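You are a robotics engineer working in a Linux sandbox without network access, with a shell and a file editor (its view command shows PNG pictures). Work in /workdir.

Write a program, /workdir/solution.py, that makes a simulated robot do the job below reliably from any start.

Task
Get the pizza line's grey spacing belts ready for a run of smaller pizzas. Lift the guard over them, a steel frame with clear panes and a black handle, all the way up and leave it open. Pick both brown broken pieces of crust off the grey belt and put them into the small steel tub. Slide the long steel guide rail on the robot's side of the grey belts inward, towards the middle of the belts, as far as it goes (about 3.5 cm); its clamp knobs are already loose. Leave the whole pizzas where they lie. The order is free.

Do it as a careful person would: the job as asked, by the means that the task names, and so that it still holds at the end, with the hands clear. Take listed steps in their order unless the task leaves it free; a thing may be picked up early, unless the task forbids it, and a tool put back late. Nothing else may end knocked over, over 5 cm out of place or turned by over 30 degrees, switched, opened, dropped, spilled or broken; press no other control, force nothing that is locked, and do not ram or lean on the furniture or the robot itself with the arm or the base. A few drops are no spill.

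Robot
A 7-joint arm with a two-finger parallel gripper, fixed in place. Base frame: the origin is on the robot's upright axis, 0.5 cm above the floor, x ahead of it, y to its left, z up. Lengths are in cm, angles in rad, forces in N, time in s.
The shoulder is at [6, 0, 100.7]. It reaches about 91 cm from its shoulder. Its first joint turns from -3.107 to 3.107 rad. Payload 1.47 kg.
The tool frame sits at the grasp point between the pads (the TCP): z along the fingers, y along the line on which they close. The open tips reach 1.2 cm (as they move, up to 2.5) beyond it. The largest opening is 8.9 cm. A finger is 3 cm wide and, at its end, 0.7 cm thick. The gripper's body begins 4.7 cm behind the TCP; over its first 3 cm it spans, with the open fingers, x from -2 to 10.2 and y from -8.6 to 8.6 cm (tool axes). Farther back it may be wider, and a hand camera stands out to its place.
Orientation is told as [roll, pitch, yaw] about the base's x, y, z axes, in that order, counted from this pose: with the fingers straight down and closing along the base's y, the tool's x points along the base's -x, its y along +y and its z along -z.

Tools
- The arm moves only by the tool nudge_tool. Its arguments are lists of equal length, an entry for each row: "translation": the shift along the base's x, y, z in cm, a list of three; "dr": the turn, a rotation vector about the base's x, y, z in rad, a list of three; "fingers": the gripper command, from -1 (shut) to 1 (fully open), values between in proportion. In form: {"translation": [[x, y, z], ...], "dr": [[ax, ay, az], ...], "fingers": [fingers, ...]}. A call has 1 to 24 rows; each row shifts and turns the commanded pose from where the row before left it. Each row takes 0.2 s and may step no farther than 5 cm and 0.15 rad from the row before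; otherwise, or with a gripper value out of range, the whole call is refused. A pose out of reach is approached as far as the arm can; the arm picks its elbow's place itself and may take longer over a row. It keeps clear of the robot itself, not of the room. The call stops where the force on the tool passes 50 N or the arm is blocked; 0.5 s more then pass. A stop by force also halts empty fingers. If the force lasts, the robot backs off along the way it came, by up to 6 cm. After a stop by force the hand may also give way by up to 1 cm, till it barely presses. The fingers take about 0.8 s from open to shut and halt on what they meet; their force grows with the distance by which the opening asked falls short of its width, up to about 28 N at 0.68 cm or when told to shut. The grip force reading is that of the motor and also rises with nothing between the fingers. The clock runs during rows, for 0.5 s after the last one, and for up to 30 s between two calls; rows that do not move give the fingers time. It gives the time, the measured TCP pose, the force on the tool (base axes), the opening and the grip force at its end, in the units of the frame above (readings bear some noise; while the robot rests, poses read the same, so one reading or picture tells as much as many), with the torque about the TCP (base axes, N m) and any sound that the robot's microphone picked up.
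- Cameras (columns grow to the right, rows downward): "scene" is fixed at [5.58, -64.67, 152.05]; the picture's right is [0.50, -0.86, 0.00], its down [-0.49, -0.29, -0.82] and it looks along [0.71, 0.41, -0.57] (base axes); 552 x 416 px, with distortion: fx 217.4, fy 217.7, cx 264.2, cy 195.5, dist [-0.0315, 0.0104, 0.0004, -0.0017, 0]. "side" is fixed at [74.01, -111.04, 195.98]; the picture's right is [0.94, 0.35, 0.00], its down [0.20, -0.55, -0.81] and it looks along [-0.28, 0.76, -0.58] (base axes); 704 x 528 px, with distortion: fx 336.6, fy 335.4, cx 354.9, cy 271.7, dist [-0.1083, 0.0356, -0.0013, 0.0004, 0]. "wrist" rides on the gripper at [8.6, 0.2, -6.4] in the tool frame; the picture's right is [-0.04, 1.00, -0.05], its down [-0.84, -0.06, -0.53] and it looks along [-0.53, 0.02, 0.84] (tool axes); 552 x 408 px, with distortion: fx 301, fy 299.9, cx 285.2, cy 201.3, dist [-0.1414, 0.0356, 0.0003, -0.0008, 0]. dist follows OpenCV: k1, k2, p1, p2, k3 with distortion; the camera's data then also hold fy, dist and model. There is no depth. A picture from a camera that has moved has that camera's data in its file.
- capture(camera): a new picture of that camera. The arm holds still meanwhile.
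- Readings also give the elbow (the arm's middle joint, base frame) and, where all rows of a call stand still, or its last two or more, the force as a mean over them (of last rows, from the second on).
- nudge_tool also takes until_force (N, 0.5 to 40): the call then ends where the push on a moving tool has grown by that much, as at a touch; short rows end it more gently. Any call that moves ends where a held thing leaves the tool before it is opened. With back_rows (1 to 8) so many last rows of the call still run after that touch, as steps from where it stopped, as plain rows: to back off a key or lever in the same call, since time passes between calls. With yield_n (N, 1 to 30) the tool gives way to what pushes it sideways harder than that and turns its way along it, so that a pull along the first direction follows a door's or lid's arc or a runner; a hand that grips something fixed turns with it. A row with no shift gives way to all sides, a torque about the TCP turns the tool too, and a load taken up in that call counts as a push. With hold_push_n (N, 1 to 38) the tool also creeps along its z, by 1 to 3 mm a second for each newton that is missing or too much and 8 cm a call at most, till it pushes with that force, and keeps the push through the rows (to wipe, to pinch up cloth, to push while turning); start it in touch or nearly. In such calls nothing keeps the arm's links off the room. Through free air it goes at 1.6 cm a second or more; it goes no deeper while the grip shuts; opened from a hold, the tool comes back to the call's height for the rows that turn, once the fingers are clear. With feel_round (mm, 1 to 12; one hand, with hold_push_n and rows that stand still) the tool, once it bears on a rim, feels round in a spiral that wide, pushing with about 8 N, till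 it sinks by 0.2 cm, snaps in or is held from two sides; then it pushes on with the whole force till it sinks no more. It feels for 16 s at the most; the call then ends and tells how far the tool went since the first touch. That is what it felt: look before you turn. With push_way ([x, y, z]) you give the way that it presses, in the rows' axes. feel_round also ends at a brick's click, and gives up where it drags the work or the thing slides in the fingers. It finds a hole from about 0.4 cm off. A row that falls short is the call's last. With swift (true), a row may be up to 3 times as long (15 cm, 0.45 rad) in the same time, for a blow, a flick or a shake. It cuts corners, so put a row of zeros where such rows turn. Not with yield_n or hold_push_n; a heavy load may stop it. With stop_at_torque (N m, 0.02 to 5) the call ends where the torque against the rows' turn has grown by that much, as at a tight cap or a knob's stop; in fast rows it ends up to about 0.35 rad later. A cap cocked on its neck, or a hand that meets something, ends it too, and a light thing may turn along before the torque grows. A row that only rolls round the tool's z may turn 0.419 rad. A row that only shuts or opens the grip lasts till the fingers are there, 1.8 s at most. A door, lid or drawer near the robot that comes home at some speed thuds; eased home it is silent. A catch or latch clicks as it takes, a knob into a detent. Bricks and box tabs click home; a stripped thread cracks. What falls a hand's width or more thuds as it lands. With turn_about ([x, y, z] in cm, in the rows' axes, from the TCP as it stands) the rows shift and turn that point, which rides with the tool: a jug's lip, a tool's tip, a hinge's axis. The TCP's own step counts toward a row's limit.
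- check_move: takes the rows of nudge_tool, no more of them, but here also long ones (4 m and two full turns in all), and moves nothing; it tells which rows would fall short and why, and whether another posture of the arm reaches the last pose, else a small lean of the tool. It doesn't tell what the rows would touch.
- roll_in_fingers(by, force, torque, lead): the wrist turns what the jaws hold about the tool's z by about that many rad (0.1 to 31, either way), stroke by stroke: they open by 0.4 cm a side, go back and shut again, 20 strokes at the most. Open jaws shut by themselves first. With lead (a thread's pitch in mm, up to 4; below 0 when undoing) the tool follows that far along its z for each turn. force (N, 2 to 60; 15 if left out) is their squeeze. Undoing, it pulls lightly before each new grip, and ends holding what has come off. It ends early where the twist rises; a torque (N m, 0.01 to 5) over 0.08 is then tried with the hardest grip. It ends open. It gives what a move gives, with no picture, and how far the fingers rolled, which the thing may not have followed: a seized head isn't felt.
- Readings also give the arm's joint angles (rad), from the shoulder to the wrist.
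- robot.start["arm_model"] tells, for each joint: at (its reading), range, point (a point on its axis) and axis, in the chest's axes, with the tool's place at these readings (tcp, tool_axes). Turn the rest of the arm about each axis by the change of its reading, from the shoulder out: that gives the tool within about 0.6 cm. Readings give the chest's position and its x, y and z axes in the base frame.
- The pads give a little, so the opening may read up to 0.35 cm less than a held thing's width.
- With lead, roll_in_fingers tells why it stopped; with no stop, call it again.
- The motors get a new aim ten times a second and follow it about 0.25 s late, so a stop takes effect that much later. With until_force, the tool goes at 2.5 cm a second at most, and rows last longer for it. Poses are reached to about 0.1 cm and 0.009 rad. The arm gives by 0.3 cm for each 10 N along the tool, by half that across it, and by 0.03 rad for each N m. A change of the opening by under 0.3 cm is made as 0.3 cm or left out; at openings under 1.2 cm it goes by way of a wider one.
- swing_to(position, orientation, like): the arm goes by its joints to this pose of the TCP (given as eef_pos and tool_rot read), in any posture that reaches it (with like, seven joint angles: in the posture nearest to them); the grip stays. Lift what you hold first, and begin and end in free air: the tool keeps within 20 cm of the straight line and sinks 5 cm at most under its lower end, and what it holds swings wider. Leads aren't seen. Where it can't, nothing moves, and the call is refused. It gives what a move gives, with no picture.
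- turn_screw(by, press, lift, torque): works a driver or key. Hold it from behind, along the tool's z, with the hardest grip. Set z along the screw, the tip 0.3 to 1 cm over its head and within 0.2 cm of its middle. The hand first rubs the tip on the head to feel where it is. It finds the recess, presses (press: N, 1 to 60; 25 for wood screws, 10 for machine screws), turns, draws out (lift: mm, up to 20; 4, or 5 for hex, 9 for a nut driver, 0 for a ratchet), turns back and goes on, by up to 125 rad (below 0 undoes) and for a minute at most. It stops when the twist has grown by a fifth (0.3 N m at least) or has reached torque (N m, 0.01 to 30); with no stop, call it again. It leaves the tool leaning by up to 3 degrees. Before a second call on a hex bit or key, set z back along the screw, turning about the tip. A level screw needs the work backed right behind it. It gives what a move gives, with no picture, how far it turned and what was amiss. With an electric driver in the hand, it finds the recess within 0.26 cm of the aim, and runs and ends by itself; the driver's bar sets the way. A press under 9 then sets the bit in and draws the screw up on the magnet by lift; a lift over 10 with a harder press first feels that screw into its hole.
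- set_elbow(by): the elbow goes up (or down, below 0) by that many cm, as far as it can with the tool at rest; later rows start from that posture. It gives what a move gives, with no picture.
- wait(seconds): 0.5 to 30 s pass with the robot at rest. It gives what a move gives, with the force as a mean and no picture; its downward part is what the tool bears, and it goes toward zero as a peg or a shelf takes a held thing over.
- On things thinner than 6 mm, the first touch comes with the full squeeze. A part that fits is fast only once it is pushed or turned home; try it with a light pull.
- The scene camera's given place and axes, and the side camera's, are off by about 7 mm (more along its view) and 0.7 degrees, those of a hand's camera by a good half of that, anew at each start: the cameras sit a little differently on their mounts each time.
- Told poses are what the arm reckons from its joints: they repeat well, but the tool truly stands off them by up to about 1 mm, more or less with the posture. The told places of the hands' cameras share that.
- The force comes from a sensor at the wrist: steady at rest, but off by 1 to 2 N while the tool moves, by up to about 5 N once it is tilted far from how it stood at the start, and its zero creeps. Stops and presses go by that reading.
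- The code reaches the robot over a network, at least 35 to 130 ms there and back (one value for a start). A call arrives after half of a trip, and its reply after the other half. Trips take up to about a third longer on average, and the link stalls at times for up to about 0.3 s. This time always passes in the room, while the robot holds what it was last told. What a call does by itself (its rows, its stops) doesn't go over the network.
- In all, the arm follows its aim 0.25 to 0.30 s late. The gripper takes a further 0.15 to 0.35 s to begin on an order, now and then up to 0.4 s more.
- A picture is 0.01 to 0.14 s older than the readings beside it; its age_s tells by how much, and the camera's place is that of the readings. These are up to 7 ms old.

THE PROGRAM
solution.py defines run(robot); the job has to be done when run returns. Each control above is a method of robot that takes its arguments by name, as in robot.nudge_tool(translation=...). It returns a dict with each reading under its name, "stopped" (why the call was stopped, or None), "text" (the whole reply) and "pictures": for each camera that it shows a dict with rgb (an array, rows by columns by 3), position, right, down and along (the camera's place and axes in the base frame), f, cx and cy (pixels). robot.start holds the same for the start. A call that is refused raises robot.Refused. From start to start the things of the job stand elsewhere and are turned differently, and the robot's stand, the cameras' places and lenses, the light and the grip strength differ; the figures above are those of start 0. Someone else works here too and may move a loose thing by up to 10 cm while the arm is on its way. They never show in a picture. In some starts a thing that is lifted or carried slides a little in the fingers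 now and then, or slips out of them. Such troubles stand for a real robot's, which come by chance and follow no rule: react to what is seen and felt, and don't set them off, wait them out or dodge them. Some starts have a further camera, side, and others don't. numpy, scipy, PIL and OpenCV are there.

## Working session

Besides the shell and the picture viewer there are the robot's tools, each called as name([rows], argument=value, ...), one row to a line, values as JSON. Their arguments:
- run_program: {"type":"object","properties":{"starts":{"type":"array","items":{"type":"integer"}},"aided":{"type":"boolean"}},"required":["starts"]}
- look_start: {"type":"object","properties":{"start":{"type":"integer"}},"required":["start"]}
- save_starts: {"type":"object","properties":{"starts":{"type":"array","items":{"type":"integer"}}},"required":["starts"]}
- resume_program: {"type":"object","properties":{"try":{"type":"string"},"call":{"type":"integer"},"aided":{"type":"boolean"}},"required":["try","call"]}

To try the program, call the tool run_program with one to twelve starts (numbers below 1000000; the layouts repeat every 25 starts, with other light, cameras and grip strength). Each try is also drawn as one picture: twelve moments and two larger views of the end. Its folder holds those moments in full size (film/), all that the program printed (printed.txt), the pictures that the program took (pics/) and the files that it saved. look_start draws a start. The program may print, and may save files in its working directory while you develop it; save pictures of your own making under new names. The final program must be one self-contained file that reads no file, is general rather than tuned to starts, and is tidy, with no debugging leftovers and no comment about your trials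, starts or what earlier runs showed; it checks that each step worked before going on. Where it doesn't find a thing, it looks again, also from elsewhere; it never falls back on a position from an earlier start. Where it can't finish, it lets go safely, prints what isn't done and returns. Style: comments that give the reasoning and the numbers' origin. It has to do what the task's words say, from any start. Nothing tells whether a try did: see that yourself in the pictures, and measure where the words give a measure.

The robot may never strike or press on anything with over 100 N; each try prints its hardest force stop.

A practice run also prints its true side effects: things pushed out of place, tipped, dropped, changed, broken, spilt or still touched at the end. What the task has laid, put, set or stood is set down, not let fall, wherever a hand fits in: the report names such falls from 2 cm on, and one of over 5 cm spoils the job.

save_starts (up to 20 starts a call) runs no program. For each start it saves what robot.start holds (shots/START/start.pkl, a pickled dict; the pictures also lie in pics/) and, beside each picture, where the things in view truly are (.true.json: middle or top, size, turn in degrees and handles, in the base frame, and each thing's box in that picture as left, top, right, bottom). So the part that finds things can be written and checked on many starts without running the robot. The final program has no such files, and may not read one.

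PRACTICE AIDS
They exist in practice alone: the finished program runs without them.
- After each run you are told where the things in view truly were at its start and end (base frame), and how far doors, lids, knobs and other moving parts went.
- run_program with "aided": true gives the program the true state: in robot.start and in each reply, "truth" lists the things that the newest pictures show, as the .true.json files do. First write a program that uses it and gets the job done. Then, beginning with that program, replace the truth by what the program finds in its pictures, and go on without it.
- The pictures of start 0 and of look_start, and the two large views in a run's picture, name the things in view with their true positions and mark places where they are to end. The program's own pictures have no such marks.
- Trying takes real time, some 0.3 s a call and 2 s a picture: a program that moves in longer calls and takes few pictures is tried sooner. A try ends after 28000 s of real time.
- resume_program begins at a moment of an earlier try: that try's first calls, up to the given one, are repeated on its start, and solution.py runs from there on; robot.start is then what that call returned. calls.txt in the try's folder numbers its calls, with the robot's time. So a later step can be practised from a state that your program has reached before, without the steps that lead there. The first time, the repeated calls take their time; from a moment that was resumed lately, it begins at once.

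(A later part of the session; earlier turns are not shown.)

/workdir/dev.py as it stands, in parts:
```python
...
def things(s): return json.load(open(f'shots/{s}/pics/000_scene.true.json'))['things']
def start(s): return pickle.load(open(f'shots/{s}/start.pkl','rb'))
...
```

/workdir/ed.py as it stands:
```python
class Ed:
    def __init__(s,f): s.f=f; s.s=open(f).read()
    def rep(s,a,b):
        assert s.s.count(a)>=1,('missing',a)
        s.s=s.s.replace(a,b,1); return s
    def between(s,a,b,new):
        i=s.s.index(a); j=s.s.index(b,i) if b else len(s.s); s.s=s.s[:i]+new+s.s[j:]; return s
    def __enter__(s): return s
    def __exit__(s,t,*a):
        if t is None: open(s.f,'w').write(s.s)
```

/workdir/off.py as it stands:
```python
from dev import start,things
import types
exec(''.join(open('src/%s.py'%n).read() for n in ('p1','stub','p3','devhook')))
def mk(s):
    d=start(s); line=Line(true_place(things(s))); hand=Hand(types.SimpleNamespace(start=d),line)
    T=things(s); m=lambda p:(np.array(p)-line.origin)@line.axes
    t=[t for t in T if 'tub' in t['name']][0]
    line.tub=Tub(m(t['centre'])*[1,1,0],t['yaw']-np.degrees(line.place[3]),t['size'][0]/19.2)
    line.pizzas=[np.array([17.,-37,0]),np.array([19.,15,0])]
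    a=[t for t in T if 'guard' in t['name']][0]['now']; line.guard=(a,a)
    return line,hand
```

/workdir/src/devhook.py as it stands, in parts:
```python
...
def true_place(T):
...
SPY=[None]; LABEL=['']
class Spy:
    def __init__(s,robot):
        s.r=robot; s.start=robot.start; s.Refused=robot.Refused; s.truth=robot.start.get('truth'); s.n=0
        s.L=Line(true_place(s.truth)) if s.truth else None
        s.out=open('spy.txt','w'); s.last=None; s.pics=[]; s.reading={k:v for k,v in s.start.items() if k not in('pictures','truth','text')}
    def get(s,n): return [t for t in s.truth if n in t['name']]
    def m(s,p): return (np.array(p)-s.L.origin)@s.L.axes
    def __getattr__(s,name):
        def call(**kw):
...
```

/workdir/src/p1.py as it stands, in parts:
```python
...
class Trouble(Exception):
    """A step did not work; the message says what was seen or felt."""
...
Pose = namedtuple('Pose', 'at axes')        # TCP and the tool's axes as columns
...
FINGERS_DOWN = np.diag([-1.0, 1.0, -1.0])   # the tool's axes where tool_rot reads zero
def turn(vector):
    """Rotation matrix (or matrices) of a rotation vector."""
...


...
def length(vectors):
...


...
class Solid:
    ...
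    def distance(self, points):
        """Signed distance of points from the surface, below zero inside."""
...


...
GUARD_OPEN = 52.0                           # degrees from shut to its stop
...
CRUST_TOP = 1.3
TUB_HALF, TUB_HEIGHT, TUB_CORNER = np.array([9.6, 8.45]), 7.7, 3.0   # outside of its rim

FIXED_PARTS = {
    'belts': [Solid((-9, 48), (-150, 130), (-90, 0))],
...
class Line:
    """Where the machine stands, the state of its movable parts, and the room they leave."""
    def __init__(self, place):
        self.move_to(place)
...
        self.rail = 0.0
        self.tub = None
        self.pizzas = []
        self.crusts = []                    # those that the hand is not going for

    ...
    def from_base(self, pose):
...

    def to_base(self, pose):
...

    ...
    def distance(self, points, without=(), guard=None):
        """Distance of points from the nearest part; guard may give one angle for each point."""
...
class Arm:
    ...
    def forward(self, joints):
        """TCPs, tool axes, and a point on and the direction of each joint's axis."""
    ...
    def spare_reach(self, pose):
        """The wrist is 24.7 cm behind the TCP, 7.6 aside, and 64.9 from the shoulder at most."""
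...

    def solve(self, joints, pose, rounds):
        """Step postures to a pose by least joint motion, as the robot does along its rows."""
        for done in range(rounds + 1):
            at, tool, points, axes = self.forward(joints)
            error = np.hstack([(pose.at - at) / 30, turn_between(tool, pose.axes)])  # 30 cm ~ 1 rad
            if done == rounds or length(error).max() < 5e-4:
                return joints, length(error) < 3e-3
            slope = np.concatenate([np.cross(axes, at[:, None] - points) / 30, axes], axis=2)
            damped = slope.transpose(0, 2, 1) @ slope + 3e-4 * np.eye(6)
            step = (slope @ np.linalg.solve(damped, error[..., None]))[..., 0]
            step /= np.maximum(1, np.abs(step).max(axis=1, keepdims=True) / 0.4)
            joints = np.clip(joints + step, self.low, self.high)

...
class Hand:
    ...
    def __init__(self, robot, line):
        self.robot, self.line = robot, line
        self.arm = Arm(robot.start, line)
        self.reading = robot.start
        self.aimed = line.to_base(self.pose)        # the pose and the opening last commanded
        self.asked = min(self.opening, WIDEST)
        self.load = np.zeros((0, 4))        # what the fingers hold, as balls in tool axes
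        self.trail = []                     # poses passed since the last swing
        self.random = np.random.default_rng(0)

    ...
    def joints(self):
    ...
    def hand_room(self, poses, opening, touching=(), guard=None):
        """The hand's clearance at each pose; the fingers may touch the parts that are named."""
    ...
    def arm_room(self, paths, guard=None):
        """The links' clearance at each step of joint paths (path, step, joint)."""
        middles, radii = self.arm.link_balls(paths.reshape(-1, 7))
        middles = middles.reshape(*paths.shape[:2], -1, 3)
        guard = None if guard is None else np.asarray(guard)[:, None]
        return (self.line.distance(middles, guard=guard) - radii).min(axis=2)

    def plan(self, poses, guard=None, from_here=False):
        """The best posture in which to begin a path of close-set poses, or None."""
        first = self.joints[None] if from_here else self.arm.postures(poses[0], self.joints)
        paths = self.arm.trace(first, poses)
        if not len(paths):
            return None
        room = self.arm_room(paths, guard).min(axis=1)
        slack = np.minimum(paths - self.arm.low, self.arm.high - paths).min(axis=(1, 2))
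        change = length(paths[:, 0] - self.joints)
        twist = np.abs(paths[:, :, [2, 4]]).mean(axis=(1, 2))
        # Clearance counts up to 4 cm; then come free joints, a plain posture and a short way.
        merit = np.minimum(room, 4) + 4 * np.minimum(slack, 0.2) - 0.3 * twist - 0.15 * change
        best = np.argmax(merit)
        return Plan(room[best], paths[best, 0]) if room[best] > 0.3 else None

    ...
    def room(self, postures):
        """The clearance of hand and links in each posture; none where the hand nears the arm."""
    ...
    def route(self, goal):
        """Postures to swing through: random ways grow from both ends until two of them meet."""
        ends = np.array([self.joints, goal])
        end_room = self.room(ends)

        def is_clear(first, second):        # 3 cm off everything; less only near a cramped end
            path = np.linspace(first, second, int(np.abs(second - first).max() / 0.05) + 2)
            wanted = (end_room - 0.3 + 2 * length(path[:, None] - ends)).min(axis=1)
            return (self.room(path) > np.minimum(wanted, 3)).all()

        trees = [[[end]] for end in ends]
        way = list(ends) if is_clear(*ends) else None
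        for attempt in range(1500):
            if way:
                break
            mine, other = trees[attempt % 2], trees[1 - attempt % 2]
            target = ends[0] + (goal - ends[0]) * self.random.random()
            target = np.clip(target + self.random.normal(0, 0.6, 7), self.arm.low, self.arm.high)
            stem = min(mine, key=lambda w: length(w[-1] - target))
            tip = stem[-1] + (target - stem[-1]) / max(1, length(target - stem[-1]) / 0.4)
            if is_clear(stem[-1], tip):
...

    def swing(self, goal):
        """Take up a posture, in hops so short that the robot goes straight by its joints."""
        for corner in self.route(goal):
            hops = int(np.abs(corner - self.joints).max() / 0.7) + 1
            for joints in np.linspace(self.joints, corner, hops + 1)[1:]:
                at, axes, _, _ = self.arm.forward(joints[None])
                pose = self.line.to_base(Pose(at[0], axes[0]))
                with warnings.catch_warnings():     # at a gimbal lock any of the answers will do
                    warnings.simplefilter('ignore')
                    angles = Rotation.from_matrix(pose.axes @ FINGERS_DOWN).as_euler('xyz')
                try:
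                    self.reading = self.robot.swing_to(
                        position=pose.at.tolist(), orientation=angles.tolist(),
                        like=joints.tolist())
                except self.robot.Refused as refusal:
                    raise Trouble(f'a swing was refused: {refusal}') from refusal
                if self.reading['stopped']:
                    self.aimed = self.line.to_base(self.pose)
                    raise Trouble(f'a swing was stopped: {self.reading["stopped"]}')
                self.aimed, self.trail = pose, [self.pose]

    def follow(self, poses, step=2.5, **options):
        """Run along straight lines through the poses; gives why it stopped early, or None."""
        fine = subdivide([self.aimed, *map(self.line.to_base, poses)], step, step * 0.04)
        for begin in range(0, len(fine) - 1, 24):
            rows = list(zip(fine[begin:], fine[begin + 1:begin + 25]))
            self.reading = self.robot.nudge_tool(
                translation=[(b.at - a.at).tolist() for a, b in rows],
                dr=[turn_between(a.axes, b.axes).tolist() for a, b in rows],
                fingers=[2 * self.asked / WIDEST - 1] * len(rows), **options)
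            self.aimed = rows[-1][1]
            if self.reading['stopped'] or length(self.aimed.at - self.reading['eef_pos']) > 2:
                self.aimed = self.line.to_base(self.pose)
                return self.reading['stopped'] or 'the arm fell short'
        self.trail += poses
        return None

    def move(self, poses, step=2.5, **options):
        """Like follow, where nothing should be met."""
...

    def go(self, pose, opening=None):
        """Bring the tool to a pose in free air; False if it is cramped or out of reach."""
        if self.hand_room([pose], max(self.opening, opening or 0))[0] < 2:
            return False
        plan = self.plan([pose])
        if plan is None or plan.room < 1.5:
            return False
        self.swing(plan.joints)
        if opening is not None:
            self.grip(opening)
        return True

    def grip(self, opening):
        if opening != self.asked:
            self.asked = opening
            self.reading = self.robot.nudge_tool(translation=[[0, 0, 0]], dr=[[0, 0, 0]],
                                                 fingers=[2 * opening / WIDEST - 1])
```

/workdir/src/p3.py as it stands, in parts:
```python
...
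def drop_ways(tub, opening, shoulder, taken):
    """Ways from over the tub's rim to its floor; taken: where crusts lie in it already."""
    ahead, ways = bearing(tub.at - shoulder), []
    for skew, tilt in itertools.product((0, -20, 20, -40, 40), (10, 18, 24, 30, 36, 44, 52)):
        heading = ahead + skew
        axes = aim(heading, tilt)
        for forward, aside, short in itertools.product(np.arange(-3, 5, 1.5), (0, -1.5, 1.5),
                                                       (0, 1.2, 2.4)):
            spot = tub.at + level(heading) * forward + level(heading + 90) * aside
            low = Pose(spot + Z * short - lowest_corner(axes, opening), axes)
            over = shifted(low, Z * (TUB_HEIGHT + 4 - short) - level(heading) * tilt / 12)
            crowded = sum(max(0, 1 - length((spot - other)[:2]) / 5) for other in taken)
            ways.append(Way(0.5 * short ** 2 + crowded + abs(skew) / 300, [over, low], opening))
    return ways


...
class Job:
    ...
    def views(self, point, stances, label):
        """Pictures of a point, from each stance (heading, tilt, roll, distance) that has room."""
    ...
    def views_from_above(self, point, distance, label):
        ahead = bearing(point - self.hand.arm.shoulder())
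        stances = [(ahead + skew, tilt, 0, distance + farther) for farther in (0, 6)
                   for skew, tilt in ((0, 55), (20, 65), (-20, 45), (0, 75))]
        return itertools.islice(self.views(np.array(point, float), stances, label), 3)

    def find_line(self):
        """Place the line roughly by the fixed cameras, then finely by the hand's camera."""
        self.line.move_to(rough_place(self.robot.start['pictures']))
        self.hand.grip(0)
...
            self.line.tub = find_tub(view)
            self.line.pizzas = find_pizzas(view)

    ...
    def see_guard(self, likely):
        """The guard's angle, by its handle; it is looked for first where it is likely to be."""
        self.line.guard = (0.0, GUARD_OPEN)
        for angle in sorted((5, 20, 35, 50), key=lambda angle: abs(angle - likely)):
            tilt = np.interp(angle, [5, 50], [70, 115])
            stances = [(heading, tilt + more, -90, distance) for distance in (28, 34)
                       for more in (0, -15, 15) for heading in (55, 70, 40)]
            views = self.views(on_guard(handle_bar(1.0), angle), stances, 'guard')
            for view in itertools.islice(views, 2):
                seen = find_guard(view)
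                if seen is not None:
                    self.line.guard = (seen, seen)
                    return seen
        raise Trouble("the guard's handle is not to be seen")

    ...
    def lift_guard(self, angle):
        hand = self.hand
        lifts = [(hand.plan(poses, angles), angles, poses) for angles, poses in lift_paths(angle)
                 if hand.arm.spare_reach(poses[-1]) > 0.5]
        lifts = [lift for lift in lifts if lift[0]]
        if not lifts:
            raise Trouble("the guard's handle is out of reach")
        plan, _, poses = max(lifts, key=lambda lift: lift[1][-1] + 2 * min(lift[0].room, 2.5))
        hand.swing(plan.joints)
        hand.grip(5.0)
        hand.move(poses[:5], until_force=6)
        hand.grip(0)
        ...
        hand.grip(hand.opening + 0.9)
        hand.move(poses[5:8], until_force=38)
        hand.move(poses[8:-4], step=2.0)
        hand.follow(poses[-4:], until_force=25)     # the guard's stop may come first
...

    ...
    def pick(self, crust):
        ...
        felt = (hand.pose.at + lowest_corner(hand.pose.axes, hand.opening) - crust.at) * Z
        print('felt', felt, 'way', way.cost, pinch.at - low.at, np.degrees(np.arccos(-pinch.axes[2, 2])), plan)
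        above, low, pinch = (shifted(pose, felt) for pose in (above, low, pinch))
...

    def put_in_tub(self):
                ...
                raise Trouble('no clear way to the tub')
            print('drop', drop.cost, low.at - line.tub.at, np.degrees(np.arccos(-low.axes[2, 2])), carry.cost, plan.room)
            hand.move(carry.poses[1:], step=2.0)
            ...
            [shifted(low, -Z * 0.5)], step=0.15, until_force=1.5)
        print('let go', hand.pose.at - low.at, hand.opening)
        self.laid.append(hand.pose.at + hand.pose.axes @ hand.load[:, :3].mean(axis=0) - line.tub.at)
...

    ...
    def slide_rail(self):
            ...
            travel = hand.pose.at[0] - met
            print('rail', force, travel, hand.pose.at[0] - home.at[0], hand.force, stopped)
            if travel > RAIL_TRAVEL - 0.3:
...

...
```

```bash
cd /workdir && python3 - <<'E'
from ed import Ed
with Ed('src/p1.py') as e:
    e.rep("self.guard = (0.0, GUARD_OPEN)      # least and greatest angle that it may be open by","self.guard = (0.0, 15.0)            # the angles that it may stand at: shut or ajar")
    e.rep("        self.random = np","        self.refused = []                   # postures that the robot would not swing to\n        self.random = np")
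    e.rep("        return (self.line.distance(middles, guard=guard) - radii).min(axis=2)\n",
"""        room = (self.line.distance(middles, guard=guard) - radii).min(axis=2)
        return np.min([room] + [10 * (length(paths - bad) - 0.2) for bad in self.refused], axis=0)
""")
    e.rep("    def plan(self, poses, guard=None, from_here=False):","    def plan(self, poses, guard=None, from_here=False):")
    e.rep("""        twist = np.abs(paths[:, :, [2, 4]]).mean(axis=(1, 2))
        # Clearance counts up to 4 cm; then come free joints, a plain posture and a short way.
        merit = np.minimum(room, 4) + 4 * np.minimum(slack, 0.2) - 0.3 * twist - 0.15 * change
""","""        strain = self.arm.strain(paths).mean(axis=1)
        # Clearance counts up to 3.5 cm; then come free joints, a plain posture and a short way.
        merit = np.minimum(room, 3.5) + 4 * np.minimum(slack, 0.2) - strain - 0.15 * change
""")
    e.rep("    def solve(self",'''    def strain(self, joints):
        """How far postures are from plain ones: twisted, leaning far back or tightly folded."""
        return (0.15 * np.abs(joints[..., [2, 4]]).sum(axis=-1)
                + 3 * np.maximum(-0.7 - joints[..., 1], 0) + 3 * np.maximum(joints[..., 3] - 2.5, 0))

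    def solve(self''')
    e.between("    def swing(self","    def follow",'''    def swing(self, goal):
        """Take up a posture, in hops so short that the robot goes straight by its joints."""
        for _ in range(3):
            corners = [self.joints, *self.route(goal)]
            hops = [hop for a, b in zip(corners, corners[1:])
                    for hop in np.linspace(a, b, int(np.abs(b - a).max() / 0.7) + 2)[1:]]
            if all(map(self.hop, hops)):
                return
        raise Trouble('the robot refuses to swing there')

    def hop(self, joints):
        at, axes, _, _ = self.arm.forward(joints[None])
        pose = self.line.to_base(Pose(at[0], axes[0]))
        with warnings.catch_warnings():     # at a gimbal lock any of the answers will do
            warnings.simplefilter('ignore')
            angles = Rotation.from_matrix(pose.axes @ FINGERS_DOWN).as_euler('xyz')
        try:
            self.reading = self.robot.swing_to(position=pose.at.tolist(),
                                               orientation=angles.tolist(), like=joints.tolist())
        except self.robot.Refused:
            self.refused.append(joints)
            return False
        if self.reading['stopped']:
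            self.aimed = self.line.to_base(self.pose)
            raise Trouble(f'a swing was stopped: {self.reading["stopped"]}')
        self.aimed, self.trail = pose, [self.pose]
        return True

''')
    e.rep("        end_room = self.room(ends)\n","        end_room = self.room(ends)\n        if end_room[1] < 0:\n            raise Trouble('no room for the arm there')\n")
    e.between("    def go(self","    def grip",'''    def go(self, pose):
        """Bring the tool to a pose in free air; False if that is cramped or awkward to reach."""
        if self.arm.spare_reach(pose) < 1 or self.hand_room([pose], self.opening)[0] < 3:
            return False
        plan = self.plan([pose])
        if plan is None or plan.room < 3 or self.arm.strain(plan.joints) > 0.4:
            return False
        self.swing(plan.joints)
        return True

''')
    e.rep("for attempt in range(1500)","for attempt in range(1000)")
with Ed('src/p3.py') as e:
    e.rep("        self.line.guard = (0.0, GUARD_OPEN)\n","")
    e.between("            stances = [(heading, tilt + more","            views = self.views(",'''            stances = [(heading, tilt + more, -90, 27) for more in (0, -18, 18)
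                       for heading in (45, 25, 5, 65, -15)]
''')
    e.rep("((0, 55), (20, 65), (-20, 45), (0, 75))","((0, 50), (20, 60), (0, 35), (-25, 45), (20, 25), (0, 70))")
    e.rep("        plan, _, poses = max(lifts","        plan, angles, poses = max(lifts")
    e.rep("        hand.move(poses[5:8], until_force=38)\n","        self.line.guard = (0.0, GUARD_OPEN)          # unknown until it has been seen again\n        hand.move(poses[5:8], until_force=38)\n")
    e.rep("low = Pose(spot + Z * short - lowest_corner","low = Pose(spot + Z * (TUB_FLOOR + short) - lowest_corner")
    e.rep("Z * (TUB_HEIGHT + 4 - short)","Z * (TUB_HEIGHT + 3.5 - short)")
with Ed('src/p1.py') as e:
    e.rep("   # outside of its rim\n","   # outside of its rim\nTUB_FLOOR = 0.5\n")
E
cat > fake.py <<'E'
# kinematic stand-in for the robot, for testing plans offline with the truth stubs
from off import *
import off,copy
class Fake:
    class Refused(Exception): pass
    def __init__(s,n):
        s.line,s.h=mk(n); s.start=dict(start(n)); T=copy.deepcopy(things(n)); s.r=dict(s.start); s.log=[]
        L0=Line(true_place(things(0))); mv=lambda p:(((np.array(p)-L0.origin)@L0.axes)@s.line.axes.T+s.line.origin).tolist()
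        T=[t for t in T if 'crust' not in t['name']]+[dict(t,centre=mv(t['centre']),corners=mv(t['corners'])) for t in things(0) if 'crust' in t['name']]
        s.start['truth']=s.T=T
    def ret(s,q,w=None):
        at,ax,_,_=s.h.arm.forward(q[None]); P=s.line.to_base(Pose(at[0],ax[0]))
        s.r=dict(s.r,eef_pos=P.at,tool_rot=Rotation.from_matrix(P.axes@FINGERS_DOWN).as_euler('xyz'),stopped=None,truth=s.T); s.r['joint angles']=q
        if w is not None: s.r['gripper_width']=w
        s.h.reading=s.r; return s.r
    def swing_to(s,like,**k): s.log.append('s'); return s.ret(np.array(like))
    def nudge_tool(s,translation,dr,fingers,**k):
        P=s.line.to_base(s.h.pose); q=s.h.joints[None]
        for t,r in zip(translation,dr):
            P=Pose(P.at+t,turn(r)@P.axes); q,ok=s.h.arm.solve(q,s.line.from_base(P),10)
        return s.ret(q[0],4.45*(fingers[-1]+1))
    def capture(s,camera): s.log.append(' %s%s '%(LABEL[0],s.h.joints.round(1))); return dict(pictures=s.start['pictures'])
if __name__=='__main__':
    import sys
    for n in map(int,sys.argv[1:]):
        f=Fake(n); S=Spy(f); SPY[0]=S; t=time.time(); job=Job(f); job.find_line(); job.see_guard(0)
        print(n,'t%.1f'%(time.time()-t),''.join(f.log))
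E
export OMP_NUM_THREADS=1; python3 fake.py 19 13 15 18 0 8 7 24 5 12
```

```text
19 t3.8 sssssssss survey[-1.7 -0.7  0.4  2.2  0.6  0.9 -0.4] ss survey[-1.8 -0.8  0.1  2.3  1.   1.1 -1.3] sssssssss guard[ 1.5 -0.3  0.   2.6 -0.9  1.7  0.9] 
13 t4.0 sssss survey[-1.1 -0.5  0.1  2.1  0.1  0.7 -0. ] sss survey[-1.8 -0.7  0.3  2.3  1.2  1.  -1.3] sssssssss guard[ 1.  -0.1  0.1  2.5 -1.2  1.4  0.8] 
15 t0.8 sssss survey[-0.9 -0.3 -0.   1.9 -0.1  0.6  0.1] ss survey[-0.3 -0.7 -0.7  2.2 -0.   0.5 -0.5] ssss guard[ 0.9  0.1 -0.   2.2 -1.1  1.6  0.8] 
18 t0.6 ssss survey[ 0.2 -0.7 -0.   2.3  0.   0.7 -0.1] ss survey[-0.  -0.7 -0.3  2.4  0.8  0.8 -1.2] ssss guard[ 1.5  0.4  0.4  1.9 -1.3  1.6  0.7] 
0 t0.3 ssss survey[-0.8 -0.2  0.   1.9 -0.   0.6  0. ] ss survey[-0.  -0.6 -0.8  2.2  0.1  0.5 -0.6] sssss guard[ 0.7 -0.1  0.1  2.5 -1.7  1.   0.8] 
8 t0.3 ssss survey[-0.9 -0.2 -0.1  1.8 -0.   0.7 -0. ] ss survey[-0.1 -0.6 -0.9  2.1  0.   0.5 -0.6] sssss guard[ 0.7  0.  -0.1  2.3 -1.3  1.3  0.7] 
7 t1.5 ssss survey[-0.7 -0.5 -0.1  2.  -0.   0.7 -0. ] sss survey[-1.8 -0.6  0.3  2.2  1.2  1.1 -1.3] sssssss guard[ 1.1  0.1  0.   2.2 -1.2  1.5  0.7] 
24 t0.4 ssss survey[-0.  -0.6  0.1  2.2 -0.   0.7  0.1] ss survey[-0.2 -0.8 -0.1  2.4  0.7  0.7 -1. ] ssssss guard[ 1.5  0.2  0.3  2.2 -1.2  1.5  0.8] 
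5 t0.3 ssss survey[-0.1 -0.6 -0.   2.1  0.1  0.7 -0.1] ss survey[-0.1 -0.7 -0.3  2.3  0.7  0.8 -1.1] sssss guard[ 1.5 -0.1  0.1  2.4 -1.4  1.2  0.7] 
12 t1.0 sssss survey[-0.3 -0.7 -0.4  2.1 -0.5  0.9  0.4] ss survey[-0.8 -0.1 -0.1  1.4 -0.   1.2  0. ] sssss guard[ 1.   0.1  0.1  2.2 -1.1  1.5  0.8] 
```

```bash
cd /workdir && python3 - <<'E'
from ed import Ed
with Ed('src/p3.py') as e:
    e.rep("((0, 50), (20, 60), (0, 35), (-25, 45), (20, 25), (0, 70))","((0, 48), (0, 34), (-15, 58), (15, 22), (-25, 40), (0, 70))")
    e.rep("        for view in itertools.islice(self.views_from_above((12, -44, 0), 50, 'survey'), 2):\n","        for y in (-25, -50):\n            view = next(self.views_from_above((12, y, 0), 50, 'survey'))\n")
    e.s=e.s.replace("print('felt'","log('felt'").replace("print('drop'","log('drop'").replace("print('let go'","log('let go'").replace("print('rail'","log('rail'")
with Ed('src/devhook.py') as e:
    e.rep("class Spy:","def log(*a): print('     ',*a,file=SPY[0].out,flush=True)\nclass Spy:")
E
cat src/p1.py src/stub.py src/p3.py src/devhook.py > solution.py; OMP_NUM_THREADS=1 python3 fake.py 19 13 7
```

```text
19 t2.4 ssssss survey[-0.7 -0.2 -0.1  1.6 -0.   1.2  0. ] ss survey[-1.7 -0.6  0.4  2.   0.4  0.8 -0.3] ssssssss guard[ 1.5 -0.3  0.   2.6 -0.9  1.7  0.9] 
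13 t0.7 ssss survey[-0.5 -0.4 -0.   2.  -0.1  0.7  0.1] s survey[-0.9 -0.4 -0.1  2.  -0.1  0.7  0.1] sssss guard[ 1.  -0.1  0.1  2.5 -1.2  1.4  0.8] 
7 t0.5 ssss survey[-0.5 -0.4 -0.1  1.9  0.   0.8 -0. ] s survey[-0.9 -0.4 -0.1  1.9 -0.   0.8 -0. ] sssss guard[ 1.1  0.1  0.   2.2 -1.2  1.5  0.7] 
```

run_program(starts=[1,2,3,4,6,32,38,44], aided=true)

```text
start 1: the program ran to its end; ended at 178 s after 93 calls; force stops 0; side effects: none; picture: runs/014_start1/film.png
truly, at the start (base frame, cm): guard lid middle [117.1, 9.1, 122.7], turned to 7.9 degrees (shut 0.0, open 52.0); piece of crust middle [77.3, -28.0, 91.0]; scrap tub middle [32.1, -64.4, 94.2], turned -66.0 degrees; piece of crust middle [83.1, -37.5, 91.0]; aisle side guide rail middle [102.1, 9.3, 97.2], slid to 0.0 (shut 0.0, open 3.5); aisle side entry clamp knob middle [77.9, -11.4, 107.2], turned to 180.0 degrees (shut 0.0, open 180.0)
truly, at the end (base frame, cm): guard lid middle [124.6, 0.6, 159.1], turned to 52.0 degrees (shut 0.0, open 52.0); piece of crust middle [30.6, -65.7, 91.4]; scrap tub middle [32.1, -64.4, 94.2], turned -66.0 degrees; piece of crust middle [34.4, -66.6, 91.5]; aisle side guide rail middle [104.4, 6.6, 97.2], slid to 3.5 (shut 0.0, open 3.5); wrapped pizza middle [60.6, -49.0, 91.5], turned -55.0 degrees; aisle side entry clamp knob middle [80.2, -14.0, 107.2], turned to 180.0 degrees (shut 0.0, open 180.0)
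truly, parts that move: guard lid turns from 0 (shut) to 52 (open) degrees: 7.9 at the start, 7.9 to 52 on the way, 52 at the end; aisle side guide rail slides from 0 (shut) to 35 (open) mm: 0 at the start, 0 to 35 on the way, 35 at the end; aisle side entry clamp knob turns from 0 (shut) to 180 (open) degrees: 180 at the start, 180 to 180 on the way, 180 at the end; first air knob turns from 0 (shut) to 270 (open) degrees: 180 at the start, 180 to 180 on the way, 180 at the end; second air knob turns from 0 (shut) to 270 (open) degrees: 180 at the start, 180 to 180 on the way, 180 at the end; cabinet side entry clamp knob turns from 0 (shut) to 180 (open) degrees: 0 at the start, 0 to 0 on the way, 0 at the end
cpu 9

start 2: the program ran to its end; ended at 183 s after 88 calls; force stops 0; side effects: none; picture: runs/014_start2/film.png
truly, at the start (base frame, cm): guard lid middle [110.6, 19.1, 122.4], turned to 8.1 degrees (shut 0.0, open 52.0); piece of crust middle [75.2, -22.3, 90.6]; scrap tub middle [35.1, -64.6, 93.8], turned -136.0 degrees; piece of crust middle [82.1, -31.1, 90.5]; aisle side guide rail middle [95.6, 17.5, 96.8], slid to 0.0 (shut 0.0, open 3.5); aisle side entry clamp knob middle [74.0, -5.8, 106.7], turned to 180.0 degrees (shut 0.0, open 180.0)
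truly, at the end (base frame, cm): guard lid middle [119.0, 11.5, 158.7], turned to 52.0 degrees (shut 0.0, open 52.0); piece of crust middle [34.0, -65.8, 90.9]; scrap tub middle [35.1, -64.6, 93.8], turned -136.0 degrees; piece of crust middle [34.6, -66.1, 92.1]; aisle side guide rail middle [98.2, 15.2, 96.8], slid to 3.5 (shut 0.0, open 3.5); aisle side entry clamp knob middle [76.6, -8.1, 106.7], turned to 180.0 degrees (shut 0.0, open 180.0); wrapped pizza middle [61.1, -45.0, 91.0], turned -48.0 degrees
truly, parts that move: guard lid turns from 0 (shut) to 52 (open) degrees: 8.1 at the start, 8.1 to 52 on the way, 52 at the end; aisle side guide rail slides from 0 (shut) to 35 (open) mm: 0 at the start, 0 to 35 on the way, 35 at the end; aisle side entry clamp knob turns from 0 (shut) to 180 (open) degrees: 180 at the start, 180 to 180 on the way, 180 at the end; first air knob turns from 0 (shut) to 270 (open) degrees: 180 at the start, 180 to 180 on the way, 180 at the end; second air knob turns from 0 (shut) to 270 (open) degrees: 180 at the start, 180 to 180 on the way, 180 at the end; cabinet side entry clamp knob turns from 0 (shut) to 180 (open) degrees: 0 at the start, 0 to 0 on the way, 0 at the end
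cpu 11

start 3: the program ran to its end; ended at 185 s after 92 calls; force stops 0; side effects: none; picture: runs/014_start3/film.png
truly, at the start (base frame, cm): guard lid middle [77.8, 81.1, 121.5], turned to 6.6 degrees (shut 0.0, open 52.0); piece of crust middle [74.4, 26.8, 90.9]; scrap tub middle [70.7, -29.9, 94.2], turned -6.0 degrees; piece of crust middle [85.1, 23.9, 90.9]; aisle side guide rail middle [66.7, 70.9, 97.1], slid to 0.0 (shut 0.0, open 3.5)
truly, at the end (base frame, cm): guard lid middle [89.0, 80.2, 159.0], turned to 52.0 degrees (shut 0.0, open 52.0); piece of crust middle [71.5, -32.8, 91.3]; scrap tub middle [70.7, -29.9, 94.2], turned -6.0 degrees; piece of crust middle [70.4, -30.1, 92.3]; aisle side guide rail middle [70.2, 70.6, 97.1], slid to 3.5 (shut 0.0, open 3.5); wrapped pizza middle [76.7, 0.1, 91.3], turned -11.0 degrees; aisle side entry clamp knob middle [66.9, 38.9, 107.1], turned to 180.0 degrees (shut 0.0, open 180.0)
truly, parts that move: guard lid turns from 0 (shut) to 52 (open) degrees: 6.6 at the start, 6.6 to 52 on the way, 52 at the end; aisle side guide rail slides from 0 (shut) to 35 (open) mm: 0 at the start, 0 to 35 on the way, 35 at the end; aisle side entry clamp knob turns from 0 (shut) to 180 (open) degrees: 180 at the start, 180 to 180 on the way, 180 at the end; first air knob turns from 0 (shut) to 270 (open) degrees: 180 at the start, 180 to 180 on the way, 180 at the end; second air knob turns from 0 (shut) to 270 (open) degrees: 180 at the start, 180 to 180 on the way, 180 at the end; cabinet side entry clamp knob turns from 0 (shut) to 180 (open) degrees: 0 at the start, 0 to 0 on the way, 0 at the end
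cpu 10

start 4: the program ran to its end; ended at 185 s after 93 calls; force stops 0; side effects: none; picture: runs/014_start4/film.png
truly, at the start (base frame, cm): guard lid middle [79.1, 80.8, 115.5], turned to -0.0 degrees (shut 0.0, open 52.0); piece of crust middle [73.4, 26.7, 90.7]; scrap tub middle [70.5, -31.8, 93.9], turned -167.0 degrees; piece of crust middle [84.0, 23.5, 90.7]; aisle side guide rail middle [66.8, 71.0, 96.9], slid to 0.0 (shut 0.0, open 3.5)
truly, at the end (base frame, cm): guard lid middle [89.3, 79.6, 158.8], turned to 52.0 degrees (shut 0.0, open 52.0); piece of crust middle [70.2, -33.2, 91.1]; scrap tub middle [70.5, -31.8, 93.9], turned -167.0 degrees; piece of crust middle [71.9, -32.8, 91.9]; aisle side guide rail middle [70.3, 70.6, 96.9], slid to 3.5 (shut 0.0, open 3.5); aisle side entry clamp knob middle [66.2, 39.0, 106.9], turned to 180.0 degrees (shut 0.0, open 180.0); wrapped pizza middle [75.0, 0.0, 91.2], turned -12.0 degrees
truly, parts that move: guard lid turns from 0 (shut) to 52 (open) degrees: -0 at the start, -0 to 52 on the way, 52 at the end; aisle side guide rail slides from 0 (shut) to 35 (open) mm: 0 at the start, 0 to 35 on the way, 35 at the end; aisle side entry clamp knob turns from 0 (shut) to 180 (open) degrees: 180 at the start, 180 to 180 on the way, 180 at the end; first air knob turns from 0 (shut) to 270 (open) degrees: 180 at the start, 180 to 180 on the way, 180 at the end; second air knob turns from 0 (shut) to 270 (open) degrees: 180 at the start, 180 to 180 on the way, 180 at the end; cabinet side entry clamp knob turns from 0 (shut) to 180 (open) degrees: 0 at the start, 0 to 0 on the way, 0 at the end; crumb drawer slides from 0 (shut) to 740 (open) mm: 0 at the start, 0 to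 0 on the way, 0 at the end
cpu 10

start 6: the program ran to its end; ended at 183 s after 90 calls; force stops 0; side effects: none; picture: runs/014_start6/film.png
truly, at the start (base frame, cm): guard lid middle [117.7, 0.0, 115.3], turned to -0.0 degrees (shut 0.0, open 52.0); piece of crust middle [75.3, -34.1, 90.5]; scrap tub middle [27.3, -68.0, 93.9], turned -16.0 degrees; piece of crust middle [80.6, -43.9, 90.5]; aisle side guide rail middle [102.1, 1.8, 96.7], slid to 0.0 (shut 0.0, open 3.5)
truly, at the end (base frame, cm): guard lid middle [124.1, -8.0, 158.6], turned to 52.0 degrees (shut 0.0, open 52.0); piece of crust middle [26.8, -70.7, 90.9]; scrap tub middle [27.3, -68.0, 93.9], turned -16.0 degrees; piece of crust middle [26.9, -67.7, 91.9]; aisle side guide rail middle [104.2, -1.0, 96.7], slid to 3.5 (shut 0.0, open 3.5); wrapped pizza middle [57.5, -54.1, 91.0], turned -58.0 degrees; aisle side entry clamp knob middle [79.0, -20.3, 106.7], turned to 180.0 degrees (shut 0.0, open 180.0)
truly, parts that move: guard lid turns from 0 (shut) to 52 (open) degrees: -0 at the start, -0 to 52 on the way, 52 at the end; aisle side guide rail slides from 0 (shut) to 35 (open) mm: 0 at the start, 0 to 35 on the way, 35 at the end; aisle side entry clamp knob turns from 0 (shut) to 180 (open) degrees: 180 at the start, 180 to 180 on the way, 180 at the end; first air knob turns from 0 (shut) to 270 (open) degrees: 180 at the start, 180 to 180 on the way, 180 at the end; second air knob turns from 0 (shut) to 270 (open) degrees: 180 at the start, 180 to 180 on the way, 180 at the end; cabinet side entry clamp knob turns from 0 (shut) to 180 (open) degrees: 0 at the start, 0 to 0 on the way, 0 at the end; crumb drawer slides from 0 (shut) to 740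 (open) mm: 0 at the start, 0 to 0 on the way, 0 at the end
cpu 9

start 32: the program ran to its end; ended at 191 s after 90 calls; force stops 0; side effects: none; picture: runs/014_start32/film.png
truly, at the start (base frame, cm): guard lid middle [107.7, 18.6, 115.0], turned to -0.0 degrees (shut 0.0, open 52.0); piece of crust middle [71.2, -21.8, 90.3]; scrap tub middle [31.6, -63.1, 93.4], turned -33.0 degrees; piece of crust middle [78.0, -30.6, 90.2]; aisle side guide rail middle [92.0, 17.8, 96.5], slid to 0.0 (shut 0.0, open 3.5); aisle side entry clamp knob middle [70.1, -5.2, 106.4], turned to 180.0 degrees (shut 0.0, open 180.0)
truly, at the end (base frame, cm): guard lid middle [115.3, 11.6, 158.4], turned to 52.0 degrees (shut 0.0, open 52.0); piece of crust middle [29.9, -64.9, 90.7]; scrap tub middle [31.6, -63.1, 93.4], turned -33.0 degrees; piece of crust middle [31.1, -64.7, 91.8]; aisle side guide rail middle [94.6, 15.5, 96.5], slid to 3.5 (shut 0.0, open 3.5); aisle side entry clamp knob middle [72.7, -7.6, 106.4], turned to 180.0 degrees (shut 0.0, open 180.0); wrapped pizza middle [56.8, -44.4, 90.7], turned -49.0 degrees
truly, parts that move: guard lid turns from 0 (shut) to 52 (open) degrees: -0 at the start, -0 to 52 on the way, 52 at the end; aisle side guide rail slides from 0 (shut) to 35 (open) mm: 0 at the start, 0 to 35 on the way, 35 at the end; aisle side entry clamp knob turns from 0 (shut) to 180 (open) degrees: 180 at the start, 180 to 180 on the way, 180 at the end; first air knob turns from 0 (shut) to 270 (open) degrees: 180 at the start, 180 to 180 on the way, 180 at the end; second air knob turns from 0 (shut) to 270 (open) degrees: 180 at the start, 180 to 180 on the way, 180 at the end; cabinet side entry clamp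 knob turns from 0 (shut) to 180 (open) degrees: 0 at the start, 0 to 0 on the way, 0 at the end; crumb drawer slides from 0 (shut) to 740 (open) mm: 0 at the start, 0 to 0 on the way, 0 at the end
cpu 12

start 38: the program ran to its end; ended at 228 s after 112 calls; force stops 0; side effects: none; picture: runs/014_start38/film.png
truly, at the start (base frame, cm): guard lid middle [106.7, 11.5, 115.1], turned to -0.0 degrees (shut 0.0, open 52.0); piece of crust middle [70.0, -28.8, 90.4]; scrap tub middle [33.0, -72.8, 93.6], turned 44.0 degrees; piece of crust middle [76.8, -37.6, 90.3]; aisle side guide rail middle [90.9, 10.8, 96.5], slid to 0.0 (shut 0.0, open 3.5)
truly, at the end (base frame, cm): guard lid middle [114.2, 4.5, 158.5], turned to 52.0 degrees (shut 0.0, open 52.0); piece of crust middle [31.7, -73.9, 90.7]; scrap tub middle [33.0, -72.8, 93.6], turned 44.0 degrees; piece of crust middle [33.4, -76.1, 91.7]; aisle side guide rail middle [93.5, 8.5, 96.5], slid to 3.5 (shut 0.0, open 3.5); aisle side entry clamp knob middle [71.5, -14.6, 106.5], turned to 180.0 degrees (shut 0.0, open 180.0); wrapped pizza middle [55.6, -51.3, 90.8], turned -49.0 degrees
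truly, parts that move: guard lid turns from 0 (shut) to 52 (open) degrees: -0 at the start, -0 to 52 on the way, 52 at the end; aisle side guide rail slides from 0 (shut) to 35 (open) mm: 0 at the start, 0 to 35 on the way, 35 at the end; aisle side entry clamp knob turns from 0 (shut) to 180 (open) degrees: 180 at the start, 180 to 180 on the way, 180 at the end; first air knob turns from 0 (shut) to 270 (open) degrees: 180 at the start, 180 to 180 on the way, 180 at the end; second air knob turns from 0 (shut) to 270 (open) degrees: 180 at the start, 180 to 180 on the way, 180 at the end; cabinet side entry clamp knob turns from 0 (shut) to 180 (open) degrees: 0 at the start, 0 to 0 on the way, 0 at the end; crumb drawer slides from 0 (shut) to 740 (open) mm: 0 at the start, 0 to 0 on the way, 0 at the end
retry: no clear way to the tub
cpu 14

start 44: the program ran to its end; ended at 284 s after 144 calls; force stops 0; side effects: none; picture: runs/014_start44/film.png
truly, at the start (base frame, cm): guard lid middle [92.3, 12.0, 115.3], turned to -0.0 degrees (shut 0.0, open 52.0); piece of crust middle [56.2, -28.7, 90.6]; scrap tub middle [14.8, -64.0, 93.8], turned 59.0 degrees; piece of crust middle [63.0, -37.4, 90.5]; aisle side guide rail middle [76.5, 11.2, 96.8], slid to 0.0 (shut 0.0, open 3.5); aisle side entry clamp knob middle [54.9, -12.1, 106.7], turned to 180.0 degrees (shut 0.0, open 180.0)
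truly, at the end (base frame, cm): guard lid middle [99.9, 5.2, 158.7], turned to 52.0 degrees (shut 0.0, open 52.0); piece of crust middle [15.8, -64.8, 91.0]; scrap tub middle [14.8, -64.0, 93.8], turned 59.0 degrees; piece of crust middle [12.0, -66.1, 91.0]; aisle side guide rail middle [79.1, 8.8, 96.8], slid to 3.5 (shut 0.0, open 3.5); aisle side entry clamp knob middle [57.5, -14.5, 106.7], turned to 180.0 degrees (shut 0.0, open 180.0); wrapped pizza middle [42.0, -51.4, 91.0], turned -48.0 degrees
truly, parts that move: guard lid turns from 0 (shut) to 52 (open) degrees: -0 at the start, -0 to 52 on the way, 52 at the end; aisle side guide rail slides from 0 (shut) to 35 (open) mm: 0 at the start, 0 to 35 on the way, 35 at the end; aisle side entry clamp knob turns from 0 (shut) to 180 (open) degrees: 180 at the start, 180 to 180 on the way, 180 at the end; first air knob turns from 0 (shut) to 270 (open) degrees: 180 at the start, 180 to 180 on the way, 180 at the end; second air knob turns from 0 (shut) to 270 (open) degrees: 180 at the start, 180 to 180 on the way, 180 at the end; cabinet side entry clamp knob turns from 0 (shut) to 180 (open) degrees: 0 at the start, 0 to 0 on the way, 0 at the end; crumb drawer slides from 0 (shut) to 740 (open) mm: 0 at the start, 0 to 0 on the way, 0 at the end
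retry: no clear way to the tub
retry: no clear way to the tub
cpu 18
```

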